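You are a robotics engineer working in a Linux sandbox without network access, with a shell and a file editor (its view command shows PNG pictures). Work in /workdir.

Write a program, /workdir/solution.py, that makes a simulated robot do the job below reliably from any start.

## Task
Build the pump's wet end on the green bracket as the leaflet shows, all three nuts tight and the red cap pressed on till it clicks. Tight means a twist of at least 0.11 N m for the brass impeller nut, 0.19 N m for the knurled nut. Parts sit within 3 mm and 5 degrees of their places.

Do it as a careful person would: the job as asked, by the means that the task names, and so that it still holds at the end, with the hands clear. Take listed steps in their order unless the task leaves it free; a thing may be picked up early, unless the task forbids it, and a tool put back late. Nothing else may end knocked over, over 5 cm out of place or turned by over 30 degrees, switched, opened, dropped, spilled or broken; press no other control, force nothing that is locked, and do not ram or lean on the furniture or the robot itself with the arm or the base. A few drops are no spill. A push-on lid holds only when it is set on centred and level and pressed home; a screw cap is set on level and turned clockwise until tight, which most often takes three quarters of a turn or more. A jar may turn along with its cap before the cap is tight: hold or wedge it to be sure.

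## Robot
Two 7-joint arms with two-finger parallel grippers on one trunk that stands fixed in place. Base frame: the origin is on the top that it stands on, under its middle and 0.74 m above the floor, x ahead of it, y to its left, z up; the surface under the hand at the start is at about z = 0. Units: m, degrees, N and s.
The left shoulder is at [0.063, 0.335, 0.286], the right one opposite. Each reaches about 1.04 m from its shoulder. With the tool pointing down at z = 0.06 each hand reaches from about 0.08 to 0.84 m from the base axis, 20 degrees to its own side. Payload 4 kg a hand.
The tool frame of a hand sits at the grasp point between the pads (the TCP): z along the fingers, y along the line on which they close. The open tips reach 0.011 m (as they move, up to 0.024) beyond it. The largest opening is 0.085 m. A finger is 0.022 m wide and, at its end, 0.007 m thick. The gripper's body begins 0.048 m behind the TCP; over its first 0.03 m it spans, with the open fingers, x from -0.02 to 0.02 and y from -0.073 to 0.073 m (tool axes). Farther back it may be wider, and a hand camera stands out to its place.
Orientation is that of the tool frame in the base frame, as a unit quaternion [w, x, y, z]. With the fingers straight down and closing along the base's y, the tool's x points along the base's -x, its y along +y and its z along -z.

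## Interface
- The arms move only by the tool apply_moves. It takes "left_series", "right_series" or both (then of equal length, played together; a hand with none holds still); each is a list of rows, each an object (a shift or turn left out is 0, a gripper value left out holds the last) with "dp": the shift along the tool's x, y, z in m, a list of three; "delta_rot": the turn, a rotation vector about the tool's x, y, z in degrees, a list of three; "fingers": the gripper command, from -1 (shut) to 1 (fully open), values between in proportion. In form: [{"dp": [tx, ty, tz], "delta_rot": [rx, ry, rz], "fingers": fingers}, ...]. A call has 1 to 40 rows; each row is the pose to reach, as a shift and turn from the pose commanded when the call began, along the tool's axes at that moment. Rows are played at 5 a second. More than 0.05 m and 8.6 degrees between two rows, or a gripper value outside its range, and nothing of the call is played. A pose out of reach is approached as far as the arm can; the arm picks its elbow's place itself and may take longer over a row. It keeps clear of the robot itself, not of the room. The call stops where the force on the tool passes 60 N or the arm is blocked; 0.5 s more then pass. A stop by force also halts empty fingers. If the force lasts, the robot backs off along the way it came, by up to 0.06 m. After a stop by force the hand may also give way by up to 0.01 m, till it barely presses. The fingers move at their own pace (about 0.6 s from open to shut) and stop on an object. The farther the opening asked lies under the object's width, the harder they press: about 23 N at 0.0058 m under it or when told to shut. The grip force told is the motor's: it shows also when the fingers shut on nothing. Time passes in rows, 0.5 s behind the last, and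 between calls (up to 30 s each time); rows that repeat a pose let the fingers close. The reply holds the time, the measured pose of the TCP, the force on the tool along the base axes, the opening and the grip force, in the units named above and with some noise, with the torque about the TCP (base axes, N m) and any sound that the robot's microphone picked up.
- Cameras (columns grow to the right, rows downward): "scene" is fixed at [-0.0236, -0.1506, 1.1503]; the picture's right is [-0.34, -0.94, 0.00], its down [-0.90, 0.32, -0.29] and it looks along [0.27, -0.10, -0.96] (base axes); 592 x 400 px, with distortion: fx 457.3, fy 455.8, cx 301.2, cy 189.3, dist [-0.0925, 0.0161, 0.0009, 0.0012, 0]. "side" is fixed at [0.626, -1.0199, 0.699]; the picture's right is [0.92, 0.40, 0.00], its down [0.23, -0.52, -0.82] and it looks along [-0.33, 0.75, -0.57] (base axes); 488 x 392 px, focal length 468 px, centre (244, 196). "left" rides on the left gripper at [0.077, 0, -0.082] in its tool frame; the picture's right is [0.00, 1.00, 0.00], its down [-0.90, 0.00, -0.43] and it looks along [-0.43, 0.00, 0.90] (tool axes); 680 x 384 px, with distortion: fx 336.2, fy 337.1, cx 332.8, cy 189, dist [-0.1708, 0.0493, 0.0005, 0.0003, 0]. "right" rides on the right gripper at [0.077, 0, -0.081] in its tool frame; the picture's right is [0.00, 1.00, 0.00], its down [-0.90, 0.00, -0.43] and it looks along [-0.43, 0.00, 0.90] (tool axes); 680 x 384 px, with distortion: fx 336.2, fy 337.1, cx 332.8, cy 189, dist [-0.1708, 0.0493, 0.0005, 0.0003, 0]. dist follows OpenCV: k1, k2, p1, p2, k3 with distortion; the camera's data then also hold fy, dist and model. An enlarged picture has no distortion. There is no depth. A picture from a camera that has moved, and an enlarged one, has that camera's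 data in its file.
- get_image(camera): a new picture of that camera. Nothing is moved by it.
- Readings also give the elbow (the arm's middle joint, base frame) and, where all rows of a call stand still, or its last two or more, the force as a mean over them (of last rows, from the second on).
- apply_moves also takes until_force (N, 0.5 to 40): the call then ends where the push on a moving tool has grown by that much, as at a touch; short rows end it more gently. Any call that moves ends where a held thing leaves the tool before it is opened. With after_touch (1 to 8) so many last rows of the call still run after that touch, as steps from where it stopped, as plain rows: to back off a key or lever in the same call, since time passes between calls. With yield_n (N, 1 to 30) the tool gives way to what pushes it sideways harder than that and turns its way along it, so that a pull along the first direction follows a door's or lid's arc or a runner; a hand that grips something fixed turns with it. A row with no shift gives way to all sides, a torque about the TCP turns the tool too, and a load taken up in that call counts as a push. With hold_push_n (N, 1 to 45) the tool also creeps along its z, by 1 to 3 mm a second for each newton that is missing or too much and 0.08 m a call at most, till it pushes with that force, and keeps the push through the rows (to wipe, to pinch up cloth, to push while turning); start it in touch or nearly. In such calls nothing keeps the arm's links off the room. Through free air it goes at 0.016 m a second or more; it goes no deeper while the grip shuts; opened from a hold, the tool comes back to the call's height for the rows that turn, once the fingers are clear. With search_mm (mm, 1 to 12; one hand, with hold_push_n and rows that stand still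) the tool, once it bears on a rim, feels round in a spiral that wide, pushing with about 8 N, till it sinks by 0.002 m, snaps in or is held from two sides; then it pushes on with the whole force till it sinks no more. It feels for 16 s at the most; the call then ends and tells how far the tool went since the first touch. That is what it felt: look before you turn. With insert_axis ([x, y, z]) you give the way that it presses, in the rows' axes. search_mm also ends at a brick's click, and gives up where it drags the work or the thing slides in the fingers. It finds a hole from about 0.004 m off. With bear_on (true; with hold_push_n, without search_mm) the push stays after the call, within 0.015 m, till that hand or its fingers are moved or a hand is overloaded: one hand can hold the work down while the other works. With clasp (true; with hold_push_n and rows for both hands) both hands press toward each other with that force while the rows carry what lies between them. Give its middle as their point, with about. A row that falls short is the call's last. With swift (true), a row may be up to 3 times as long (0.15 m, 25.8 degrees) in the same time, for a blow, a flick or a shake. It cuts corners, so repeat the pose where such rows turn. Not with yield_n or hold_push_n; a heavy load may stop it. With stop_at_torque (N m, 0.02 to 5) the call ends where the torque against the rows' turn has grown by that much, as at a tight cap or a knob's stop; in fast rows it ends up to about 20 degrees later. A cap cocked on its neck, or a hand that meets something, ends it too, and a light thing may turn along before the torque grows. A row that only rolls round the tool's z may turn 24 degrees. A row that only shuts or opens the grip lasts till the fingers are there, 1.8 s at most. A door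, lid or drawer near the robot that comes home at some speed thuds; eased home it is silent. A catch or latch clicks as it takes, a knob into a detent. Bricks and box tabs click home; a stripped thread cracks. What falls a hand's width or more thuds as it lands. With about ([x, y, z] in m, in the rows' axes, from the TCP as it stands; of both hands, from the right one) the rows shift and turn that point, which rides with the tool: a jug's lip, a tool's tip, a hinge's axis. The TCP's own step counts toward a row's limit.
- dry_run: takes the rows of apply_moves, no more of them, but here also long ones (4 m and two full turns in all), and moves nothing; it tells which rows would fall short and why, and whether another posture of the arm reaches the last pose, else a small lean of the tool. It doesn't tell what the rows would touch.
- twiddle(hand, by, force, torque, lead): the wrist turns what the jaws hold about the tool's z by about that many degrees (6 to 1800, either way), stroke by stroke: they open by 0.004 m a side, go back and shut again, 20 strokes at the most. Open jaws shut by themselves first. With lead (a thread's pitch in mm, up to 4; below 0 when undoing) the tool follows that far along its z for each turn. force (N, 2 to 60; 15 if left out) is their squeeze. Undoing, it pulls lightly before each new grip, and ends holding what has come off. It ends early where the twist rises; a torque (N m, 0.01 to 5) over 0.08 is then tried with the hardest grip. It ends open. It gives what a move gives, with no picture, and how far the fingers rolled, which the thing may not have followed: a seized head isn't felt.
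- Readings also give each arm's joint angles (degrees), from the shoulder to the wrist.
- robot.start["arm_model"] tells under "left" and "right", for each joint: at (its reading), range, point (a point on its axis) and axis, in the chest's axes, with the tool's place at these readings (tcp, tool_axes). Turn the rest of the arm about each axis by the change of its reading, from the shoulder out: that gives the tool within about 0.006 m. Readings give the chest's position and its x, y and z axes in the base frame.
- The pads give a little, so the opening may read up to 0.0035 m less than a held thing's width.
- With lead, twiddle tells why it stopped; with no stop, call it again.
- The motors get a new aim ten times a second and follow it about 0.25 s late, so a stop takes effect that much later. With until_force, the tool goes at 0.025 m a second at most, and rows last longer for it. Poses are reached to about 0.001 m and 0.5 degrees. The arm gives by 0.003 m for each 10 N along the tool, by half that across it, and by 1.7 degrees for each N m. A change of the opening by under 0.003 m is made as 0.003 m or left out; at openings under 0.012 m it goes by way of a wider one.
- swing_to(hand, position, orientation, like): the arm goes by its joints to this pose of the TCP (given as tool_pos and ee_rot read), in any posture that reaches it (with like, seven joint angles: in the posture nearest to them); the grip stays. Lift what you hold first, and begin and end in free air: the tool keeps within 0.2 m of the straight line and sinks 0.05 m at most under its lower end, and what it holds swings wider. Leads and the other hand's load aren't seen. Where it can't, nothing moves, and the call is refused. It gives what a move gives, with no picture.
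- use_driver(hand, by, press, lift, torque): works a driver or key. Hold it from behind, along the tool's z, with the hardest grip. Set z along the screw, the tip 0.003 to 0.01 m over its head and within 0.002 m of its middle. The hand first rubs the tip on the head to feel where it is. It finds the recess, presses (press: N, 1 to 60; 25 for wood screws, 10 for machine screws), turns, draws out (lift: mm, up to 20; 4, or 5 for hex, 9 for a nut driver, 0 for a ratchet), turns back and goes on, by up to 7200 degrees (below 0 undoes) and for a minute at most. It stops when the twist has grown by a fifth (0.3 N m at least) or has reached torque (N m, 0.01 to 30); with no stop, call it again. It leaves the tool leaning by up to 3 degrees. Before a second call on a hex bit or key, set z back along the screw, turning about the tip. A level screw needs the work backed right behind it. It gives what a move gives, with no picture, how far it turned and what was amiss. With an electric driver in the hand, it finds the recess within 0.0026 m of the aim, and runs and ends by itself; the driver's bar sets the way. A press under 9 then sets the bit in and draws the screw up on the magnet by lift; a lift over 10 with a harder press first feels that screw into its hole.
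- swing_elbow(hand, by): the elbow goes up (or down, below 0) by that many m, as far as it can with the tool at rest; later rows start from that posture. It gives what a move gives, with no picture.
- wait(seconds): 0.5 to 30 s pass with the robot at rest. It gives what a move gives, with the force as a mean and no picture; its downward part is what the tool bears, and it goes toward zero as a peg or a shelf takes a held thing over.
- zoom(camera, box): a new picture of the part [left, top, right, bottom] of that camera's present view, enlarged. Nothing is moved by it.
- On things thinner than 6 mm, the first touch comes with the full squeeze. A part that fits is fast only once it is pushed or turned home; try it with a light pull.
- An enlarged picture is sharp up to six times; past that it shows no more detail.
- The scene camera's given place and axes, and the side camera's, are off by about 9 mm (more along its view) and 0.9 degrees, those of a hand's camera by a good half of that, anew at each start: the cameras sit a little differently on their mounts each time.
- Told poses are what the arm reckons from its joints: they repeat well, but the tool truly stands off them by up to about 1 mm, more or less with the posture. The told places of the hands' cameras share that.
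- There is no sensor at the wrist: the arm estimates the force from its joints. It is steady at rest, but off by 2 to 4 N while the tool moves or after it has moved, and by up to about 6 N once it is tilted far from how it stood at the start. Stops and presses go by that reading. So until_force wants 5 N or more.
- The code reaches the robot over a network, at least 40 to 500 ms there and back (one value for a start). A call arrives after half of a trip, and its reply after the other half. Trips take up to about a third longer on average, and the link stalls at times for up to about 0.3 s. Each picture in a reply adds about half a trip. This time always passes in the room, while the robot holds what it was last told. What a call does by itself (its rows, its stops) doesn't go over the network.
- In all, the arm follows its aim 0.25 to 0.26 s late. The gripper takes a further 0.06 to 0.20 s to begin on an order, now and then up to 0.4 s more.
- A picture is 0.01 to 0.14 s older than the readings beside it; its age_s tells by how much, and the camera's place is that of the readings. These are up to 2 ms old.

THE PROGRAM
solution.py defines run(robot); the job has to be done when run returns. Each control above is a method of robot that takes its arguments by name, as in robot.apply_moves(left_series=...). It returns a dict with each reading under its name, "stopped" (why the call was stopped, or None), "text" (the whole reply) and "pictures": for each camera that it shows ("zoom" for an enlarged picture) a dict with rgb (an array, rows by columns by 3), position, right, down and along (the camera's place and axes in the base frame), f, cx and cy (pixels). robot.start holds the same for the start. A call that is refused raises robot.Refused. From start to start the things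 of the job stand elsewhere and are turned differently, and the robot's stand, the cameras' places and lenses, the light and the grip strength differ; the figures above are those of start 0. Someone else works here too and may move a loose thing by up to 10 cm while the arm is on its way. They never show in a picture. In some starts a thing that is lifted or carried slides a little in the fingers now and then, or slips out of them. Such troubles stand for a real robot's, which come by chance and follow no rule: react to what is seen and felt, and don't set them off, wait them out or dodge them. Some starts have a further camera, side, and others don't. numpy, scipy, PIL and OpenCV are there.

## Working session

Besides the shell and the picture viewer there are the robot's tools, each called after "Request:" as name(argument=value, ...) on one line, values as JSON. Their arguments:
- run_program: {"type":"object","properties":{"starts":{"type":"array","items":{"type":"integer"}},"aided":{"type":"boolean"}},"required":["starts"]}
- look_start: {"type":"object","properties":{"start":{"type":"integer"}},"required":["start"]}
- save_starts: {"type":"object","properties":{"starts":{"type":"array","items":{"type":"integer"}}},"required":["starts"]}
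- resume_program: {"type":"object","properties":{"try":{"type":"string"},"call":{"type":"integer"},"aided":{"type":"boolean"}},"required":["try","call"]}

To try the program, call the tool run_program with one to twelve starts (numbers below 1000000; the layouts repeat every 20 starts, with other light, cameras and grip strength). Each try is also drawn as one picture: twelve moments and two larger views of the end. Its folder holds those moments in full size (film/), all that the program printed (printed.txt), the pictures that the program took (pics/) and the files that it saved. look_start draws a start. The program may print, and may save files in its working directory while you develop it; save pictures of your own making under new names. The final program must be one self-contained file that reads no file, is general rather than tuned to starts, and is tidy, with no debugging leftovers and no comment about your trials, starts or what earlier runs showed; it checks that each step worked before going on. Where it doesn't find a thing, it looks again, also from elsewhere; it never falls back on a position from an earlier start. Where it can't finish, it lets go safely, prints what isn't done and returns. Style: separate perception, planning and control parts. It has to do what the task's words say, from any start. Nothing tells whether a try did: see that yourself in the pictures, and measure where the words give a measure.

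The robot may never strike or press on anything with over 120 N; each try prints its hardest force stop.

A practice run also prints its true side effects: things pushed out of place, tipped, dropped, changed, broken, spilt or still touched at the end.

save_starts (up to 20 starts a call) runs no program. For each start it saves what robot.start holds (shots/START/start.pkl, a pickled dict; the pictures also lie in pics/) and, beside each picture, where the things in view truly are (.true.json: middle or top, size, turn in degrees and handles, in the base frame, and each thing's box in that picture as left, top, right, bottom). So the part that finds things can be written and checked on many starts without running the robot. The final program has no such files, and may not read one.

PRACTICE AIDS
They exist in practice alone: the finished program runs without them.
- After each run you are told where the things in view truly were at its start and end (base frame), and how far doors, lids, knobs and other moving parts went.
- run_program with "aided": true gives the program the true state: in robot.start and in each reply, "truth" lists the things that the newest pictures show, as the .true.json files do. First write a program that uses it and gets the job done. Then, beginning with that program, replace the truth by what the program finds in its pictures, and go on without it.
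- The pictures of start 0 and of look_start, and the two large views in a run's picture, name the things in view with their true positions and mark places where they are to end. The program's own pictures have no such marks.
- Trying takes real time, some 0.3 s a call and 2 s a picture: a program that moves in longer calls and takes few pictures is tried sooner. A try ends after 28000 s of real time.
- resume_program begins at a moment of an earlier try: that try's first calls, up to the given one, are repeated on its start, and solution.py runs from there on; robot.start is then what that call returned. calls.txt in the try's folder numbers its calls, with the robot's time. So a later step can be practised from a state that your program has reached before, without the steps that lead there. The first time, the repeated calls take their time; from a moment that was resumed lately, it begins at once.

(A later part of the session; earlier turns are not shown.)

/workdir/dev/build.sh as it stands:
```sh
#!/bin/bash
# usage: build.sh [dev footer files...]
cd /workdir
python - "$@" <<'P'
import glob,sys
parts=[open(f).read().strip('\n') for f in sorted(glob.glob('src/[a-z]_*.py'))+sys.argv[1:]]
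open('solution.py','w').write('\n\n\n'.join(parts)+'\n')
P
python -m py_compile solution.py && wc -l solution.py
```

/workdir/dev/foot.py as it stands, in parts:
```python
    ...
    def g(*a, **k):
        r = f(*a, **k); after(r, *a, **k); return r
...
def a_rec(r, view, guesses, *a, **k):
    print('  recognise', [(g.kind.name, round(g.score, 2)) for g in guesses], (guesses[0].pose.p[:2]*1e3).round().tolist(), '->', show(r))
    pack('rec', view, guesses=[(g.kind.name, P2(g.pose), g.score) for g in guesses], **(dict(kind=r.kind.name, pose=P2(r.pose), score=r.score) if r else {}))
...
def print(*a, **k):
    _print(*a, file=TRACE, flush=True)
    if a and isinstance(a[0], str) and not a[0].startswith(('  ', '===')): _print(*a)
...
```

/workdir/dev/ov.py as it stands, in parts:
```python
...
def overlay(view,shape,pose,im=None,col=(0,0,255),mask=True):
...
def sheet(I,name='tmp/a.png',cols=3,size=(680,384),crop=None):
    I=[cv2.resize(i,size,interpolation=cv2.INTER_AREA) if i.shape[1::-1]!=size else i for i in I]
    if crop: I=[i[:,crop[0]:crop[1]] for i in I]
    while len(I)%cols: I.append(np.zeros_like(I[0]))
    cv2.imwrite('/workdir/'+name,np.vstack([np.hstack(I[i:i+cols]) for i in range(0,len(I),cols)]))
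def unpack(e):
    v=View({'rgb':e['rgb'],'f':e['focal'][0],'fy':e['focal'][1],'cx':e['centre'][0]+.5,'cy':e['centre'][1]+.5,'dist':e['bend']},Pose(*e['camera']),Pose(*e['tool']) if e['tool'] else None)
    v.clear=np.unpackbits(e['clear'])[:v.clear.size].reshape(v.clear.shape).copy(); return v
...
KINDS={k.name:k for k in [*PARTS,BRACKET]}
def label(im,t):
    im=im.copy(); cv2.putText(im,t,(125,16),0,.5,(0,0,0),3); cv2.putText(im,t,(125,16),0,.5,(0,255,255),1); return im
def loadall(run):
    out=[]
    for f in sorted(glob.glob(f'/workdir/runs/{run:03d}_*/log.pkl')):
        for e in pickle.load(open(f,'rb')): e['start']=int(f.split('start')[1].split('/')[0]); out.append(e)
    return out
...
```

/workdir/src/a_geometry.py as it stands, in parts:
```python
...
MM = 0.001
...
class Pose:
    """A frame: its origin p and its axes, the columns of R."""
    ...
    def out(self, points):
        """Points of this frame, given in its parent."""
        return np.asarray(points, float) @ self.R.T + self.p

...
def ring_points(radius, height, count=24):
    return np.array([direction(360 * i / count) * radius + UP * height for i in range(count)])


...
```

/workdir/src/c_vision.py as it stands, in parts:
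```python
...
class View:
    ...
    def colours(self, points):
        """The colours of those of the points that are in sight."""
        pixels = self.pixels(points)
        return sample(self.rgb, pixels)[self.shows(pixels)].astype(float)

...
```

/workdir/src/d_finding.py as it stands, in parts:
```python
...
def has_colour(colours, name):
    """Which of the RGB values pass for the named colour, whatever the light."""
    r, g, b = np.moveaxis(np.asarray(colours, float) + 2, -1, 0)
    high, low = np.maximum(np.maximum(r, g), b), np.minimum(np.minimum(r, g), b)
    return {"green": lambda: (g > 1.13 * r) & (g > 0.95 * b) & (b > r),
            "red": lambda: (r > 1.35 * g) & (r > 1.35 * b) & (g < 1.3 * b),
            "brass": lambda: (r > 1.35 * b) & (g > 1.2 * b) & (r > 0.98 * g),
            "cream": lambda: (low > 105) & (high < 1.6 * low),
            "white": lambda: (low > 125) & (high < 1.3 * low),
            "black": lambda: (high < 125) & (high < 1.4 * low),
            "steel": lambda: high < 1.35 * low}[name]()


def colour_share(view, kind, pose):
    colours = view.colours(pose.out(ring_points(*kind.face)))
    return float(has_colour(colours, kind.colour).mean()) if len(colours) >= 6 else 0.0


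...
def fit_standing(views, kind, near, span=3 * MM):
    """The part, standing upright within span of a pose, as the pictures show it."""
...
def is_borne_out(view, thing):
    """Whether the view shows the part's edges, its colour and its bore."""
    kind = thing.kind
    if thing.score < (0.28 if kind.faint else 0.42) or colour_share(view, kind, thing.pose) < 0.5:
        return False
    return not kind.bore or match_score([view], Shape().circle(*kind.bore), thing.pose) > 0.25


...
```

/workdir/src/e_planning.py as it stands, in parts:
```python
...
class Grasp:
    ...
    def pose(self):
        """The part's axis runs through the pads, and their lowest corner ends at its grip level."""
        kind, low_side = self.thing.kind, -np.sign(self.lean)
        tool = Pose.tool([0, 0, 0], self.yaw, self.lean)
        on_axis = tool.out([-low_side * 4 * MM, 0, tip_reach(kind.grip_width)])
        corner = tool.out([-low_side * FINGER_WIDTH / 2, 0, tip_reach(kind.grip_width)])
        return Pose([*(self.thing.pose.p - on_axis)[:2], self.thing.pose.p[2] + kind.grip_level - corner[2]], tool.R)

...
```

```bash
cd /workdir && grep -v '^  #' runs/012_start6/trace.txt | cut -c1-200 | head -110
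```

```text
  find_bracket (array([ 375.27, -122.9 ,    0.  ]), -45.3)
  leaflet [556.49  49.4    0.  ] -45.3 0.33
  leaflet [556.49  49.4    0.  ] -43.3 0.36
  cal bracket [364.2, -128.7, -6.1] yaw=-44.8 tilt=0.6 s=0.71
  cal bracket [365.6, -123.1, -4.7] yaw=-44.5 tilt=0.6 s=0.64
  cal bracket [365.1, -130.0, -5.0] yaw=-44.6 tilt=0.5 s=0.63
  cal bracket [363.2, -126.7, -5.1] yaw=-44.6 tilt=0.4 s=0.63
  mount [ 0.45  0.44 -5.59] [-0.07 -0.55 -0.05] bracket [ 366.81 -126.86   -0.04] -44.84 miss 0.23
  leaflet [580.28  81.94   0.  ] -46.3 0.49
  leaflet [584.53  81.84   0.  ] -45.3 0.57
  recognise [('spring seal', 0.97), ('ceramic seal ring', 0.97), ('spring seal', 0.97), ('ceramic seal ring', 0.97), ('knurled nut', 0.67), ('knurled nut', 0.66), ('diffuser ring', 0.53), ('diffuser r
  recognise [('red cap', 0.94)] [482.0, -252.0] -> red cap [481.7, -252.1, 0.2] yaw=0.0 tilt=0.0 s=0.81
  recognise [('impeller', 0.84), ('spring seal', 0.62), ('ceramic seal ring', 0.58), ('knurled nut', 0.45)] [51.0, -90.0] -> impeller [50.7, -89.6, -0.4] yaw=31.7 tilt=0.0 s=0.83
  recognise [('impeller', 0.81), ('impeller', 0.79), ('impeller', 0.79), ('impeller', 0.78), ('spring seal', 0.69), ('spring seal', 0.67), ('spring seal', 0.65), ('spring seal', 0.65), ('ceramic seal 
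  recognise [('impeller', 0.81), ('impeller', 0.8), ('impeller', 0.79), ('impeller', 0.77), ('spring seal', 0.62), ('spring seal', 0.61), ('ceramic seal ring', 0.6), ('spring seal', 0.6), ('ceramic se
  recognise [('inlet cover', 0.79)] [691.0, -291.0] -> inlet cover [692.4, -291.2, -1.0] yaw=161.1 tilt=0.0 s=0.78
  recognise [('seal chamber', 0.78), ('diffuser ring', 0.74), ('diffuser ring', 0.58), ('seal chamber', 0.52), ('knurled nut', 0.51), ('knurled nut', 0.51)] [465.0, -54.0] -> diffuser ring [468.4, -52
  recognise [('spring seal', 0.67), ('knurled nut', 0.41)] [165.0, 151.0] -> spring seal [164.6, 151.4, -0.2] yaw=0.0 tilt=0.0 s=0.66
  recognise [('brass nut', 0.66)] [566.0, -306.0] -> brass nut [565.5, -306.2, -0.2] yaw=43.0 tilt=0.0 s=0.71
  recognise [('seal chamber', 0.66), ('seal chamber', 0.65), ('diffuser ring', 0.65), ('knurled nut', 0.64), ('knurled nut', 0.64), ('diffuser ring', 0.63), ('spring seal', 0.53), ('spring seal', 0.51
  recognise [('seal chamber', 0.61), ('seal chamber', 0.59)] [212.0, 93.0] -> seal chamber [210.9, 93.3, -0.2] yaw=0.0 tilt=0.0 s=0.50
  recognise [('knurled nut', 0.58)] [541.0, -418.0] -> knurled nut [540.3, -418.2, -0.3] yaw=2.7 tilt=0.0 s=0.58
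  recognise [('seal chamber', 0.49)] [-138.0, 56.0] -> None
  recognise [('knurled nut', 0.42)] [536.0, -126.0] -> knurled nut [534.9, -126.1, -0.1] yaw=5.1 tilt=0.0 s=0.34
  recognise [('knurled nut', 0.29)] [-40.0, 59.0] -> None
  scan 4 9.2 s; missing {}
=== step 0 ceramic seal ring call 39 real 30
  cal bracket [364.9, -135.9, -7.7] yaw=-45.2 tilt=0.5 s=0.79
  cal bracket [356.8, -127.6, -3.7] yaw=-45.3 tilt=0.5 s=0.68
  cal bracket [375.1, -135.2, -4.0] yaw=-45.3 tilt=0.4 s=0.78
  cal bracket [362.8, -137.3, -1.8] yaw=-45.4 tilt=0.6 s=0.63
  mount [-7.62 -2.25 -7.52] [ 0.5   0.32 -0.29] bracket [ 367.54 -127.32   -0.5 ] -44.92 miss 0.26
  recognise [('ceramic seal ring', 0.91)] [268.0, 203.0] -> ceramic seal ring [269.8, 201.3, -0.0] yaw=0.0 tilt=0.0 s=0.93
  scan 1 0.3 s; missing {}
  recognise [('ceramic seal ring', 0.93)] [270.0, 201.0] -> ceramic seal ring [269.5, 201.5, 0.1] yaw=0.0 tilt=0.0 s=0.91
  recognise [('ceramic seal ring', 0.91)] [269.0, 201.0] -> ceramic seal ring [269.7, 201.4, 0.0] yaw=0.0 tilt=0.0 s=0.90
  held ceramic seal ring [0.0, -0.3, 25.3] yaw=119.9 tilt=0.4 s=0.73 was [0.1, 0.0, 25.5] 119.9
  refit [0.05, -0.58, 0.5] 0.05 0.73
  seated ceramic seal ring [367.8, -127.4, 33.7] yaw=-44.9 tilt=0.2 s=0.80 off [0.3, -0.1, 0.2]
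=== step 1 spring seal call 71 real 55
  recognise [('spring seal', 0.66)] [165.0, 151.0] -> spring seal [166.0, 150.0, -0.5] yaw=0.0 tilt=0.0 s=0.77
  scan 1 0.3 s; missing {}
  recognise [('spring seal', 0.77)] [166.0, 150.0] -> spring seal [166.1, 150.1, -0.5] yaw=0.0 tilt=0.0 s=0.74
  recognise [('spring seal', 0.74)] [166.0, 150.0] -> spring seal [165.9, 150.3, -0.4] yaw=0.0 tilt=0.0 s=0.74
  held spring seal [0.3, -0.2, 25.5] yaw=134.8 tilt=0.6 s=0.74 was [0.4, 0.0, 25.7] 134.8
  refit [0.01, -0.21, 0.5] -0.04 0.7
  seated spring seal [367.2, -127.6, 41.3] yaw=-44.9 tilt=0.5 s=0.76 off [-0.3, -0.2, -1.2]
=== step 2 seal chamber call 93 real 69
  recognise [('seal chamber', 0.5)] [211.0, 93.0] -> seal chamber [212.0, 92.3, 0.1] yaw=0.0 tilt=0.0 s=0.84
  scan 1 0.3 s; missing {}
  recognise [('seal chamber', 0.84)] [212.0, 92.0] -> seal chamber [211.9, 92.3, 0.2] yaw=0.0 tilt=0.0 s=0.82
  recognise [('seal chamber', 0.82)] [212.0, 92.0] -> seal chamber [211.8, 92.2, 0.1] yaw=0.0 tilt=0.0 s=0.79
  held seal chamber [-0.4, -0.3, 33.3] yaw=-74.8 tilt=0.2 s=0.69 was [-0.4, 0.0, 33.2] -74.8
  refit [-0.15, -0.26, 0.5] 0.02 0.77
  seated seal chamber [367.9, -127.6, 34.3] yaw=-44.9 tilt=0.4 s=0.79 off [0.4, -0.3, 0.8]
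=== step 3 impeller call 115 real 84
  recognise [('impeller', 0.85)] [229.0, -25.0] -> impeller [229.7, -26.6, -0.5] yaw=26.4 tilt=0.0 s=0.80
  scan 1 0.3 s; missing {}
  recognise [('impeller', 0.8)] [230.0, -27.0] -> None
Trying the impeller again: it is no longer where it was.
  recognise [('impeller', 0.81)] [303.0, 8.0] -> impeller [303.7, 6.5, -0.6] yaw=51.7 tilt=0.0 s=0.81
  recognise [('impeller', 0.75), ('ceramic seal ring', 0.48), ('spring seal', 0.48), ('knurled nut', 0.4)] [229.0, -27.0] -> impeller [229.5, -26.9, -0.6] yaw=25.7 tilt=0.0 s=0.81
  scan 1 0.9 s; missing {}
  recognise [('impeller', 0.81)] [304.0, 7.0] -> impeller [303.8, 6.6, -0.4] yaw=51.7 tilt=0.0 s=0.83
  recognise [('impeller', 0.83)] [304.0, 7.0] -> impeller [303.7, 6.5, -0.4] yaw=51.7 tilt=0.0 s=0.81
  held impeller [0.4, -0.4, 35.1] yaw=-97.0 tilt=0.6 s=0.57 was [0.1, 0.0, 35.3] -96.8
  refit [-0.02, -0.27, 0.5] -0.08 0.71
  seated impeller [367.5, -127.6, 58.4] yaw=-14.9 tilt=0.2 s=0.55 off [-0.1, -0.3, -0.6]
=== step 4 diffuser ring call 145 real 104
  recognise [('diffuser ring', 0.75)] [468.0, -52.0] -> diffuser ring [468.1, -54.0, 0.0] yaw=0.0 tilt=0.0 s=0.76
  scan 1 0.3 s; missing {}
  recognise [('diffuser ring', 0.76)] [468.0, -54.0] -> diffuser ring [468.2, -54.1, 0.0] yaw=0.0 tilt=0.0 s=0.74
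  recognise [('diffuser ring', 0.74)] [468.0, -54.0] -> diffuser ring [468.1, -54.2, 0.1] yaw=0.0 tilt=0.0 s=0.72
  held diffuser ring [0.2, -0.2, 30.9] yaw=-135.0 tilt=0.2 s=0.76 was [-0.1, 0.0, 30.7] -135.0
  refit [-0.16, -0.36, 0.5] -0.0 0.76
  seated diffuser ring [367.7, -128.0, 58.0] yaw=-44.9 tilt=0.4 s=0.72 off [0.1, -0.7, 0.5]
=== step 5 impeller call 164 real 117
  recognise [('impeller', 0.81)] [229.0, -27.0] -> impeller [229.6, -26.7, -0.9] yaw=26.1 tilt=0.0 s=0.80
  scan 1 0.3 s; missing {}
  recognise [('impeller', 0.8)] [230.0, -27.0] -> impeller [229.7, -26.8, -0.4] yaw=26.3 tilt=0.0 s=0.80
  recognise [('impeller', 0.8)] [230.0, -27.0] -> None
Trying the impeller again: it is no longer where it was.
  recognise [('impeller', 0.83)] [51.0, -90.0] -> impeller [51.0, -89.2, -0.6] yaw=30.9 tilt=0.0 s=0.78
  recognise [('impeller', 0.52)] [228.0, -25.0] -> impeller [229.1, -24.9, -0.4] yaw=23.9 tilt=0.0 s=0.86
  scan 1 0.8 s; missing {}
  recognise [('impeller', 0.78)] [51.0, -89.0] -> None
Trying the impeller again: it is no longer where it was.
  recognise [('impeller', 0.86)] [229.0, -25.0] -> impeller [229.4, -25.5, -0.3] yaw=27.3 tilt=0.0 s=0.80
  recognise [('knurled nut', 0.3)] [63.0, -82.0] -> None
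  scan 1 0.8 s; missing {'impeller': 1}
  recognise [('impeller', 0.8)] [229.0, -26.0] -> None
Trying the impeller again: it is no longer where it was.
  recognise [('impeller', 0.87), ('impeller', 0.87), ('ceramic seal ring', 0.58), ('spring seal', 0.56), ('spring seal', 0.56), ('ceramic seal ring', 0.54), ('knurled nut', 0.44), ('knurled nut', 0.43
  recognise [('impeller', 0.64), ('spring seal', 0.46)] [52.0, -90.0] -> impeller [51.1, -89.9, -0.8] yaw=31.6 tilt=0.0 s=0.86
  scan 4 3.4 s; missing {}
  recognise [('impeller', 0.87)] [229.0, -26.0] -> impeller [229.5, -25.3, -0.4] yaw=26.5 tilt=0.0 s=0.80
  scan 1 0.3 s; missing {}
  recognise [('impeller', 0.8)] [230.0, -25.0] -> impeller [229.3, -25.6, -0.2] yaw=26.3 tilt=0.0 s=0.77
  recognise [('impeller', 0.77)] [229.0, -26.0] -> None
Trying the impeller again: it is no longer where it was.
  recognise [('impeller', 0.86)] [51.0, -90.0] -> impeller [50.9, -89.1, -0.6] yaw=30.8 tilt=0.0 s=0.79
  recognise [('impeller', 0.46)] [228.0, -26.0] -> impeller [229.1, -24.7, -0.3] yaw=27.4 tilt=0.0 s=0.87
  scan 1 0.8 s; missing {}
  recognise [('impeller', 0.79)] [51.0, -89.0] -> None
Trying the impeller again: it is no longer where it was.
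  recognise [('impeller', 0.87)] [229.0, -25.0] -> impeller [229.5, -25.2, -0.1] yaw=27.0 tilt=0.0 s=0.81
  recognise [('knurled nut', 0.32)] [66.0, -82.0] -> None
  scan 1 0.8 s; missing {'impeller': 1}
  recognise [('impeller', 0.81)] [230.0, -25.0] -> None
Trying the impeller again: it is no longer where it was.
```

```bash
cd /workdir && cat > dev/r4.py <<'E'
exec(open('/workdir/dev/ov.py').read())
E=[e for e in loadall(int(sys.argv[1])) if e['tag']=='rec' and 'kind' not in e and e['guesses'][0][2]>float(sys.argv[2])]
I=[]
for e in E[:12]:
    v=unpack(e); n,p,s=e['guesses'][0]; k=KINDS[n]; f=fit_standing([v],k,Pose(*p),4*MM)
    print(e['start'],n,round(s,2),round(f.score,2),colour_share(v,k,f.pose),np.median(v.colours(f.pose.out(ring_points(*k.face))),axis=0))
    I.append(overlay(v,k.shape,f.pose))
sheet(I,cols=4,size=(453,256))
E
python dev/r4.py 12 .6
```

```text
6 impeller 0.8 0.78 0.2916666666666667 [117.5 113.   96. ]
6 impeller 0.8 0.78 0.2916666666666667 [112.5 108.   91.5]
6 impeller 0.78 0.69 0.08333333333333333 [89. 89. 78.]
6 impeller 0.8 0.75 0.0 [110. 111.  95.]
6 impeller 0.77 0.76 0.0 [107.5 107.5  93. ]
6 impeller 0.79 0.72 0.2916666666666667 [100.  101.5  88. ]
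6 impeller 0.81 0.76 0.2916666666666667 [116.  116.5 101.5]
6 impeller 0.79 0.76 0.0 [106.  105.5  91. ]
6 impeller 0.8 0.73 0.25 [99.  99.5 87. ]
```

View /workdir/tmp/a.png

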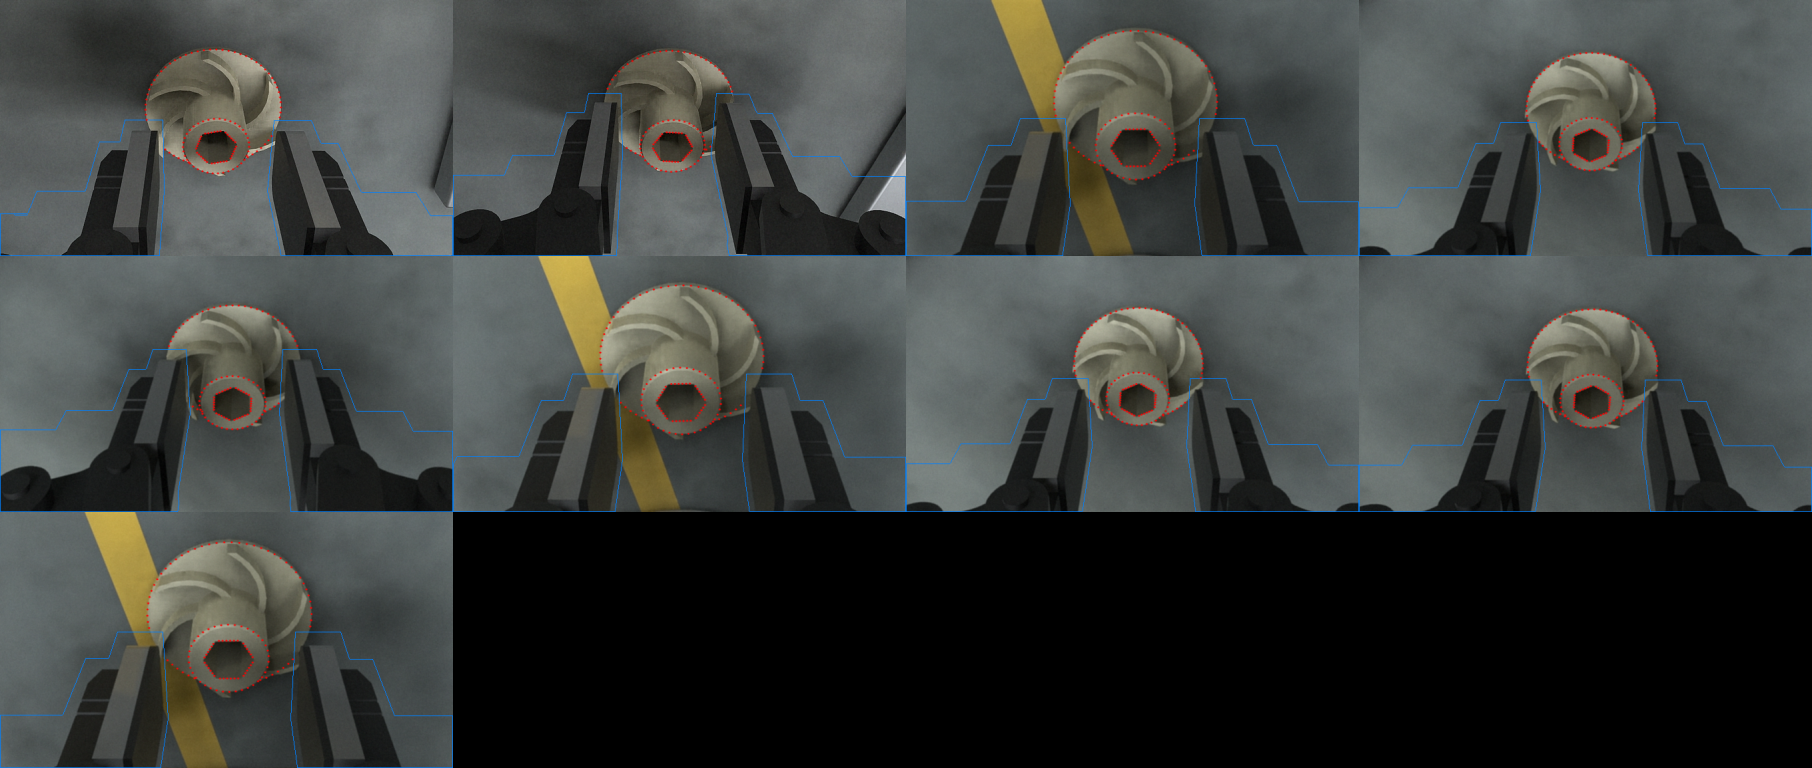

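```bash
cd /workdir && cat > dev/ed.py <<'E'
import glob
def _path(k): return k if '/' in k else glob.glob(f'/workdir/src/{k}_*.py')[0]
def sub(path, old, new, count=1):
    path=_path(path); s=open(path).read()
    assert old in s, (path, old[:70])
    open(path,'w').write(s.replace(old,new,count))
def cut(path, start, end, new):
    path=_path(path); s=open(path).read(); i=s.index(start); j=s.index(end,i) if end else len(s)
    open(path,'w').write(s[:i]+new+s[j:])
E
python - <<'E'
exec(open('/workdir/dev/ed.py').read())
for c in ('white','steel','cream','black'): sub('b',f'"{c}"','"plain"',9)
cut('d','            "cream": lambda','\n\n\ndef colour_share','            "plain": lambda: high < 1.6 * low}[name]()')
sub('d','''    """Whether the view shows the part's edges, its colour and its bore."""''','''    """Whether the view shows the part's edges and its bore."""''')
sub('d'," or colour_share(view, kind, thing.pose) < 0.5:",":")
sub('/workdir/dev/foot.py',"[(g.kind.name, round(g.score, 2)) for g in guesses], (g","[(g.kind.name[:5], round(g.score, 2)) for g in guesses[:2]], (g")
E
echo "RESUME='/workdir/runs/012_start6/state5.pkl'" > tmp/res.py; dev/build.sh dev/dbg.py tmp/res.py dev/foot.py; sed -n 160,168p runs/012_start6/calls.txt | cut -c1-100
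```

```text
1769 solution.py
160 227.9 s apply_moves
161 231.9 s apply_moves
162 233.1 s apply_moves
163 235.1 s apply_moves
164 235.1 s zoom
165 235.9 s dry_run
166 242.4 s apply_moves
167 242.5 s zoom
168 242.6 s get_image
```

Request:
resume_program(try="012_start6", call=164)

```text
start 6: the program ran to its end; ended at 1288 s after 329 calls; force stops 0; side effects: none; picture: runs/013_start6/film.png
truly, at the start (base frame, m): ceramic seal ring middle [0.27, 0.202, 0.005], turned 166.0 degrees; spring seal middle [0.166, 0.151, 0.008], turned -1.0 degrees; steel seal chamber middle [0.212, 0.093, 0.014], turned -43.0 degrees; impeller middle [0.23, -0.026, 0.011], turned -64.0 degrees; impeller middle [0.052, -0.09, 0.011], turned 121.0 degrees; impeller middle [0.304, 0.007, 0.011], turned 142.0 degrees; diffuser ring middle [0.204, -0.186, 0.013], turned 86.0 degrees; diffuser ring middle [0.469, -0.054, 0.013], turned 78.0 degrees; inlet cover middle [0.692, -0.293, 0.027], turned -19.0 degrees; brass impeller nut middle [0.566, -0.308, 0.008], turned 133.0 degrees; knurled nut middle [0.536, -0.127, 0.009], turned 20.0 degrees; knurled nut middle [0.541, -0.42, 0.009], turned 62.0 degrees; red dust cap middle [0.483, -0.253, 0.008], turned 164.0 degrees; leaflet middle [0.579, 0.084, 0.133], turned -45.0 degrees
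truly, at the end (base frame, m): ceramic seal ring middle [0.368, -0.127, 0.038], turned -178.0 degrees; spring seal middle [0.368, -0.127, 0.051], turned 8.0 degrees; steel seal chamber middle [0.368, -0.127, 0.048], turned 176.0 degrees; impeller middle [0.368, -0.127, 0.092], turned -168.0 degrees; impeller middle [0.368, -0.127, 0.114], turned 131.0 degrees; impeller middle [0.368, -0.127, 0.07], turned -47.0 degrees; diffuser ring middle [0.367, -0.127, 0.093], turned 112.0 degrees; diffuser ring middle [0.368, -0.127, 0.071], turned -6.0 degrees; inlet cover middle [0.368, -0.128, 0.131], turned 136.0 degrees; brass impeller nut middle [0.368, -0.127, 0.133], turned 74.0 degrees; knurled nut middle [0.407, -0.167, 0.142], turned 179.0 degrees; knurled nut middle [0.405, -0.164, 0.126], turned 95.0 degrees; red dust cap middle [0.483, -0.253, 0.008], turned 164.0 degrees; leaflet middle [0.579, 0.084, 0.133], turned -45.0 degrees; diffuser carton middle [0.219, 0.474, 0.06], turned -41.0 degrees
Trying the knurled nut again: it does not get tight.
Trying the knurled nut again: it does not get tight.
Trying the knurled nut again: the arm fell short.
Stopping: the arm fell short.
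Traceback (most recent call last):
  File "solution.py", line 1767, in run
    _run(robot)
    ~~~~^^^^^^^
  File "solution.py", line 1641, in run
    job.stand_clear()
    ~~~~~~~~~~~~~~~^^
  File "solution.py", line 1628, in stand_clear
    self.recover()
    ~~~~~~~~~~~~^^
  File "solution.py", line 1462, in recover
    hand.move(hand.aim.at_height(max(hand.aim.p[2] + 0.02, 0.2)))
    ~~~~~~~~~^^^^^^^^^^^^^^^^^^^^^^^^^^^^^^^^^^^^^^^^^^^^^^^^^^^^
  File "solution.py", line 1166, in move
    raise Trouble(stopped)
<run_path>.Trouble: the arm fell short

real 610 cpu 47
```

```bash
cd /workdir && sed -n '/=== step 8/,$p' runs/013_start6/trace.txt | grep -v 'recognise\|scan 1' | sed 's/ q=\[[^]]*\]//' | cut -c1-260 | head -90
```

```text
=== step 8 brass nut call 235 real 48
  #236 t=329.8 apply l n=8  p=[272.3, 15.4, 419.8] yaw=134.2 F=[0.4, 0.0, -0.1] w=31.7 
  #237 t=332.1 swing l n=0  p=[341.9, 227.6, 500.2] yaw=160.0 F=[-0.4, 0.0, -0.4] w=31.7 
  #238 t=337.4 swing r n=0  p=[376.7, -120.5, 420.1] yaw=-146.8 F=[-1.4, 1.6, 0.0] w=31.2 
  #240 t=341.3 apply r n=16  p=[567.2, -305.5, 80.7] yaw=163.2 F=[-0.7, 1.2, 1.2] w=28.5 
  #243 t=342.9 apply r n=3  p=[567.2, -307.1, 45.9] yaw=163.2 F=[-1.2, -0.5, 0.8] w=28.5 
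  #244 t=344.1 apply r n=3  p=[565.9, -307.7, 45.9] yaw=163.2 F=[-1.7, 0.2, -0.2] w=28.5 
  #246 t=345.8 apply r n=4 {'until_force': 8} p=[566.5, -307.7, 26.1] yaw=163.2 F=[-2.8, -0.1, 0.8] w=28.5 
  #247 t=346.7 apply r n=2  p=[566.6, -307.6, 26.3] yaw=163.2 F=[-2.8, -0.2, 0.9] w=28.5 
  #249 t=348.0 apply r n=2  p=[566.6, -307.6, 26.2] yaw=163.2 F=[-2.8, -0.2, 0.8] w=16.0 
  #250 t=348.9 apply r n=2  p=[566.0, -307.9, 81.4] yaw=163.2 F=[-1.7, -0.6, -1.0] w=16.0 
  #251 t=352.5 apply r n=15  p=[367.6, -127.5, 173.4] yaw=140.4 F=[-2.4, 0.3, -1.1] w=16.0 
  held brass nut [-0.4, -0.3, 25.8] yaw=119.7 tilt=0.0 s=0.47 was [-0.7, 0.0, 26.2] 120.0
  refit [-0.08, -0.27, 0.5] -0.01 0.71
  #254 t=353.9 apply r n=3  p=[367.1, -127.9, 165.4] yaw=140.4 F=[-1.6, 0.7, 0.5] w=16.0 
  #255 t=355.1 apply r n=3  p=[367.1, -127.9, 165.3] yaw=139.8 F=[-1.8, 1.1, 0.4] w=16.0 
  #256 t=356.2 apply r n=3  p=[368.0, -128.7, 166.4] yaw=139.8 F=[-1.6, 0.9, -0.2] w=16.0 
  #257 t=357.4 apply r n=3  p=[368.2, -127.7, 165.6] yaw=140.3 F=[-1.1, -0.3, -0.3] w=16.0 
  #258 t=358.6 apply r n=5 {'until_force': 6} p=[367.9, -127.9, 158.7] yaw=140.3 F=[0.2, -2.0, 0.8] w=16.0 {'stopped': 'stopped in row 4 (right hand): the force on the tool changed by as much as was asked; the commanded pose now l', 'stopped in row 4 (right ha
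  #259 t=421.2 twidd r n=0 {'by': 1440.0, 'force': 15, 'torque': 0.16, 'lead': 1.25} p=[367.0, -127.3, 156.6] yaw=-19.3 F=[-0.9, -1.0, 0.5] w=25.3 {'fingers rolled': 880.0, 'strokes': 6}
  #260 t=422.3 apply r n=3  p=[367.0, -127.3, 156.6] yaw=-19.3 F=[-0.9, -1.0, 0.5] w=25.3 
  seated brass nut [367.4, -127.5, 129.3] yaw=-19.0 tilt=0.2 s=0.68 off [-0.1, 0.0, 4.3]
  #262 t=423.6 apply r n=3  p=[367.1, -127.3, 155.1] yaw=-19.3 F=[0.0, -1.7, 0.9] w=25.3 
  #263 t=424.7 apply r n=3  p=[368.1, -128.2, 155.2] yaw=-19.3 F=[-0.8, 0.3, 0.6] w=25.3 
  #264 t=425.9 apply r n=3  p=[367.2, -127.6, 155.6] yaw=-19.3 F=[-0.9, 2.0, -0.1] w=25.3 
  #265 t=497.6 twidd r n=0 {'by': 1322.26, 'force': 15, 'torque': 0.16, 'lead': 1.25} p=[366.9, -127.3, 152.5] yaw=-19.3 F=[0.4, -1.3, 0.6] w=25.3 {'fingers rolled': 900.0, 'strokes': 6}
  #266 t=498.8 apply r n=3  p=[366.9, -127.3, 152.5] yaw=-19.3 F=[0.4, -1.3, 0.4] w=25.3 
  seated brass nut [367.4, -127.6, 125.9] yaw=-19.2 tilt=0.2 s=0.67 off [-0.0, 0.0, 0.9]
  #268 t=500.0 apply r n=3  p=[366.7, -127.2, 152.4] yaw=-19.5 F=[-0.8, -1.1, -1.0] w=25.3 
  #269 t=501.2 apply r n=3  p=[367.5, -128.1, 151.0] yaw=-19.5 F=[0.2, -0.9, -0.2] w=25.3 
  #270 t=502.3 apply r n=3  p=[367.8, -126.9, 152.0] yaw=-19.0 F=[0.1, -0.6, 0.1] w=25.3 
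  #271 t=503.5 apply r n=3  p=[367.2, -127.7, 151.9] yaw=-19.6 F=[0.7, -0.9, -0.6] w=25.3 
  #272 t=533.9 twidd r n=0 {'by': 335.85, 'force': 15, 'torque': 0.16, 'lead': 1.25} p=[367.1, -127.2, 151.2] yaw=4.7 F=[-1.2, 1.9, -1.0] w=25.3 {'fingers rolled': 336.0, 'strokes': 3}
  #273 t=535.1 apply r n=3  p=[367.1, -127.2, 151.2] yaw=4.7 F=[-1.2, 1.8, -1.0] w=25.3 
  seated brass nut [367.3, -127.7, 124.9] yaw=4.7 tilt=0.4 s=0.66 off [-0.1, -0.1, -0.1]
  #275 t=536.4 apply r n=3  p=[367.1, -127.3, 151.2] yaw=4.7 F=[-1.0, 1.0, -1.3] w=25.3 
  #276 t=537.5 apply r n=3  p=[367.6, -128.0, 151.3] yaw=4.7 F=[-1.6, 2.1, -0.8] w=25.3 
  #277 t=538.6 apply r n=3  p=[367.1, -127.4, 150.3] yaw=4.7 F=[-0.1, 0.0, -0.4] w=25.3 
  #278 t=539.8 apply r n=3  p=[367.4, -127.4, 151.2] yaw=4.7 F=[-0.1, 0.7, -2.0] w=25.3 
  #279 t=563.8 twidd r n=0 {'by': 180.0, 'force': 15, 'torque': 0.16, 'lead': 1.25} p=[367.4, -127.4, 150.8] yaw=104.3 F=[-2.0, -0.1, 2.0] w=25.3 {'stopped': 'the twist at the wrist rose to the torque asked for', 'fingers rolled': 67.0, 'strokes': 3}
  #280 t=565.0 apply r n=3  p=[367.4, -127.5, 150.8] yaw=104.3 F=[-1.9, -0.1, 2.1] w=25.3 
  seated brass nut [367.5, -127.6, 125.1] yaw=-15.7 tilt=0.1 s=0.59 off [0.1, 0.0, 0.1]
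  #282 t=566.7 apply r n=5  p=[367.0, -127.6, 180.8] yaw=104.3 F=[-3.2, -0.1, -1.1] w=25.3 
  seated brass nut [367.5, -127.4, 124.7] yaw=-15.9 tilt=0.3 s=0.57 off [-0.1, -0.1, 0.2]
=== step 9 inlet cover call 283 real 154
  #285 t=572.4 apply r n=24  p=[693.3, -290.1, 107.0] yaw=45.2 F=[-0.5, -0.9, -0.7] w=46.4 
  #288 t=574.3 apply r n=3  p=[692.1, -292.4, 82.6] yaw=45.2 F=[0.7, 1.3, 0.2] w=46.4 
  #289 t=575.4 apply r n=3  p=[692.1, -292.4, 82.6] yaw=45.2 F=[0.6, 1.3, 0.4] w=46.4 
  #290 t=576.6 apply r n=3  p=[692.2, -292.8, 82.2] yaw=44.8 F=[-0.1, 2.4, -0.4] w=46.4 
  #292 t=578.7 apply r n=4 {'until_force': 8} p=[692.2, -293.4, 52.6] yaw=44.8 F=[-1.3, 1.1, 0.5] w=46.4 
  #293 t=579.6 apply r n=2  p=[692.3, -293.4, 52.9] yaw=44.8 F=[-1.2, 1.1, 0.5] w=46.4 
  #295 t=581.4 apply r n=2  p=[692.1, -293.0, 52.9] yaw=44.8 F=[-0.1, 0.5, -0.1] w=33.9 
  #296 t=582.5 apply r n=2  p=[692.0, -293.7, 107.2] yaw=44.8 F=[-0.7, 1.7, -1.8] w=33.9 
  #297 t=589.5 apply r n=32  p=[368.8, -126.2, 206.5] yaw=-161.4 F=[-0.2, 1.1, -2.2] w=33.9 
  held inlet cover [0.0, -0.1, 53.0] yaw=-115.9 tilt=0.2 s=0.69 was [0.2, 0.0, 53.0] -116.1
  refit [-0.2, 0.0, 0.5] -0.04 0.86
  #300 t=590.9 apply r n=3  p=[368.2, -127.1, 198.7] yaw=-161.0 F=[-2.7, 1.0, -2.4] w=33.9 
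  #301 t=592.1 apply r n=3  p=[367.8, -127.0, 197.9] yaw=-161.0 F=[-2.4, 0.3, -3.3] w=33.9 
  #302 t=593.2 apply r n=3  p=[367.8, -127.0, 197.8] yaw=-160.9 F=[-2.6, 0.3, -3.4] w=33.9 
  #303 t=594.4 apply r n=3  p=[366.8, -127.9, 198.4] yaw=-160.9 F=[-2.3, 1.4, -3.6] w=33.9 
  #304 t=597.1 apply r n=6 {'until_force': 10} p=[366.4, -127.4, 154.6] yaw=-160.9 F=[1.4, 2.0, -0.8] w=33.9 {'stopped': 'stopped in row 6 (right hand): the force on the tool changed by as much as was asked; the commanded pose now l', 'stopped in row 6 (right 
  #305 t=598.2 apply r n=2  p=[366.4, -127.3, 154.6] yaw=-160.9 F=[1.1, 1.8, 1.8] w=46.4 
  #306 t=599.8 apply r n=5  p=[366.6, -127.9, 185.1] yaw=-160.9 F=[-0.5, 1.0, 0.2] w=46.4 
  seated inlet cover [366.9, -127.5, 101.4] yaw=-45.3 tilt=0.1 s=0.66 off [-0.6, -0.2, -0.1]
=== step 10 knurled nut call 307 real 169
  #309 t=604.7 apply r n=18  p=[539.5, -418.2, 86.4] yaw=164.9 F=[-1.6, 0.8, -1.6] w=36.5 
  #312 t=606.6 apply r n=4  p=[539.5, -420.0, 46.9] yaw=164.9 F=[0.2, 1.4, 0.1] w=36.5 
  #313 t=607.7 apply r n=3  p=[540.8, -419.0, 46.3] yaw=164.9 F=[0.0, 1.3, 0.2] w=36.5 
  #314 t=608.9 apply r n=3  p=[540.2, -419.5, 46.2] yaw=164.9 F=[0.2, 1.3, 0.5] w=36.5 
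  #316 t=610.4 apply r n=3 {'until_force': 8} p=[539.9, -419.4, 31.4] yaw=164.9 F=[-1.3, 1.0, 1.5] w=36.5 
  #317 t=611.3 apply r n=2  p=[540.1, -419.5, 31.8] yaw=164.9 F=[-1.3, 1.0, 1.6] w=36.5 
  #319 t=612.8 apply r n=2  p=[540.1, -419.5, 31.7] yaw=164.9 F=[-1.3, 0.8, 1.3] w=24.8 
  #320 t=613.7 apply r n=2  p=[539.3, -419.6, 86.4] yaw=164.9 F=[-1.0, 1.9, -0.3] w=24.8 
  #321 t=616.9 apply r n=13  p=[403.3, -165.3, 199.2] yaw=140.3 F=[0.3, 0.6, -0.3] w=24.8 
  #322 t=618.2 apply r n=4  p=[403.6, -164.8, 174.1] yaw=140.3 F=[-1.8, 1.1, -0.7] w=24.8 
  held knurled nut [-0.1, -0.1, 31.9] yaw=147.1 tilt=0.7 s=0.66 was [-0.1, 0.0, 31.8] 147.1
  refit [-0.14, -0.13, 0.5] -0.04 0.8
  #325 t=619.6 apply r n=3  p=[403.3, -165.2, 165.7] yaw=140.3 F=[-0.1, 0.4, 0.9] w=24.8 
  #326 t=620.8 apply r n=3  p=[404.2, -164.3, 165.6] yaw=139.8 F=[-2.2, -2.0, -0.2] w=24.8 
  #327 t=622.4 apply r n=6 {'until_force': 6} p=[404.3, -164.2, 155.5] yaw=139.7 F=[0.3, -0.2, 0.9] w=24.8 {'stopped': 'stopped in row 5 (right hand): the force on the tool changed by as much as was asked; the commanded pose now l', 'stopped in row 5 (right ha
  #328 t=685.7 twidd r n=0 {'by': 1440.0, 'force': 15, 'torque': 0.27, 'lead': 1.0} p=[404.2, -164.3, 153.1] yaw=-20.2 F=[-1.2, 0.5, 1.3] w=38.4 {'fingers rolled': 880.0, 'strokes': 6}
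  #329 t=686.9 apply r n=3  p=[404.1, -164.2, 153.1] yaw=-20.2 F=[-1.2, 0.7, 1.4] w=38.4 
  seated knurled nut [404.4, -164.3, 120.9] yaw=-43.8 tilt=0.4 s=0.34 off [0.2, -0.2, 2.9]
  #331 t=688.2 apply r n=3  p=[403.9, -164.2, 152.4] yaw=-20.1 F=[-1.0, -0.2, 0.5] w=38.4 
  #332 t=747.6 twidd r n=0 {'by': 1140.27, 'force': 15, 'torque': 0.27, 'lead': 1.0} p=[404.6, -164.1, 151.5] yaw=-20.6 F=[-2.5, 2.4, -1.3] w=37.1 {'fingers rolled': 720.0, 'strokes': 5}
  #333 t=748.8 apply r n=3  p=[404.6, -164.1, 151.5] yaw=-20.6 F=[-2.4, 2.4, -1.4] w=37.1 
  seated knurled nut [404.3, -164.5, 118.7] yaw=-42.7 tilt=0.3 s=0.31 off [0.1, -0.3, 0.7]
  #335 t=750.0 apply r n=3  p=[404.7, -164.2, 150.4] yaw=-20.6 F=[-0.8, 1.1, -0.3] w=37.1 
  #336 t=751.4 apply r n=3  p=[404.0, -165.0, 150.6] yaw=-20.6 F=[-2.3, 1.3, -0.3] w=37.1 
  #337 t=752.5 apply r n=3  p=[404.4, -163.8, 150.4] yaw=-20.6 F=[-1.8, -0.7, 0.0] w=37.1 
```

```bash
cd /workdir && cat > dev/tr.sh <<'E'
#!/bin/bash
# usage: tr.sh run_folder from_regex [lines]
sed -n "/$2/,\$p" /workdir/runs/$1/trace.txt | sed "s/ q=\[[^]]*\]//; s/'stopped in row [0-9]* ([a-z]* hand)'.*//; s/the force on the tool changed by as much as was asked.*/TOUCH/; s/'force': 15, //" | cut -c1-${4:-210} | head -${3:-60}
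E
chmod +x dev/tr.sh; dev/tr.sh 013_start6 '#337 ' 200 | grep  'twidd\|seated\|Trying' | head -30; python - <<'E'
import sys; sys.argv=['x']
exec(open('/workdir/dev/ov.py').read())
E=[e for e in loadall(13) if e['tag'] in('seated',) and e['kind'] in ('knurled nut','inlet cover')]
I=[]
for e in E[:6]:
    v=unpack(e); k=KINDS[e['kind']]; I.append(label(overlay(v,k.shape,Pose(*e['pose'])),f"{e['score']:.2f}"))
sheet(I,cols=3)
E
```

```text
  #339 t=784.8 twidd r n=0 {'by': 326.84, 'torque': 0.27, 'lead': 1.0} p=[404.0, -163.8, 149.4] yaw=12.6 F=[-0.8, 3.1, 0.3] w=36.5 {'fingers rolled': 327.0, 'strokes': 3}
  seated knurled nut [404.3, -164.0, 117.7] yaw=-39.9 tilt=0.9 s=0.35 off [0.1, 0.2, -0.3]
  #343 t=805.3 twidd r n=0 {'by': 180.0, 'torque': 0.27, 'lead': 1.0} p=[403.5, -164.0, 149.0] yaw=12.4 F=[0.5, 0.6, 0.5] w=36.5 {'fingers rolled': 180.0, 'strokes': 2}
  seated knurled nut [404.4, -164.1, 117.2] yaw=-40.0 tilt=0.8 s=0.35 off [0.2, 0.1, -0.8]
  #350 t=829.7 twidd r n=0 {'by': 180.0, 'torque': 0.27, 'lead': 1.0} p=[403.6, -164.1, 149.0] yaw=12.6 F=[0.2, 1.1, 0.4] w=36.5 {'fingers rolled': 180.0, 'strokes': 2}
  seated knurled nut [404.5, -164.1, 116.5] yaw=-38.9 tilt=0.7 s=0.36 off [0.3, 0.1, -1.5]
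Trying the knurled nut again: it does not get tight.
  #382 t=942.8 twidd r n=0 {'by': 1440.0, 'torque': 0.27, 'lead': 1.0} p=[407.7, -163.3, 165.0] yaw=-20.2 F=[-0.8, 0.4, 1.3] w=38.1 {'fingers rolled': 880.0, 'strokes': 6}
  seated knurled nut [404.2, -164.2, 117.3] yaw=-40.0 tilt=0.3 s=0.25 off [0.0, 0.2, -0.7]
  #389 t=967.5 twidd r n=0 {'by': 180.0, 'torque': 0.27, 'lead': 1.0} p=[403.4, -163.5, 149.8] yaw=-20.0 F=[-1.1, 1.6, 0.8] w=37.6 {'fingers rolled': 180.0, 'strokes': 2}
  seated knurled nut [404.0, -164.3, 129.5] yaw=-33.8 tilt=0.8 s=0.22 off [-0.2, -0.0, 11.5]
  #395 t=1031.8 twidd r n=0 {'by': 1440.0, 'torque': 0.27, 'lead': 1.0} p=[403.5, -162.8, 160.1] yaw=-19.8 F=[-2.8, 0.1, 1.4] w=37.1 {'fingers rolled': 720.0, 'strokes': 5}
  seated knurled nut [404.1, -164.2, 127.5] yaw=-33.7 tilt=0.4 s=0.22 off [-0.1, 0.2, 9.5]
  #402 t=1097.0 twidd r n=0 {'by': 1440.0, 'torque': 0.27, 'lead': 1.0} p=[403.2, -163.5, 157.3] yaw=-19.5 F=[1.0, 0.6, 0.6] w=36.0 {'fingers rolled': 720.0, 'strokes': 5}
  seated knurled nut [404.1, -164.3, 125.7] yaw=-37.4 tilt=0.1 s=0.17 off [-0.1, 0.0, 7.7]
  #409 t=1175.4 twidd r n=0 {'by': 1440.0, 'torque': 0.27, 'lead': 1.0} p=[403.2, -164.8, 158.0] yaw=-19.2 F=[-0.3, -0.8, -1.7] w=36.0 {'fingers rolled': 900.0, 'strokes': 6}
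  seated knurled nut [404.2, -164.2, 117.1] yaw=-33.7 tilt=0.2 s=0.23 off [0.0, 0.2, -0.9]
Trying the knurled nut again: it does not get tight.
Trying the knurled nut again: the arm fell short.
```

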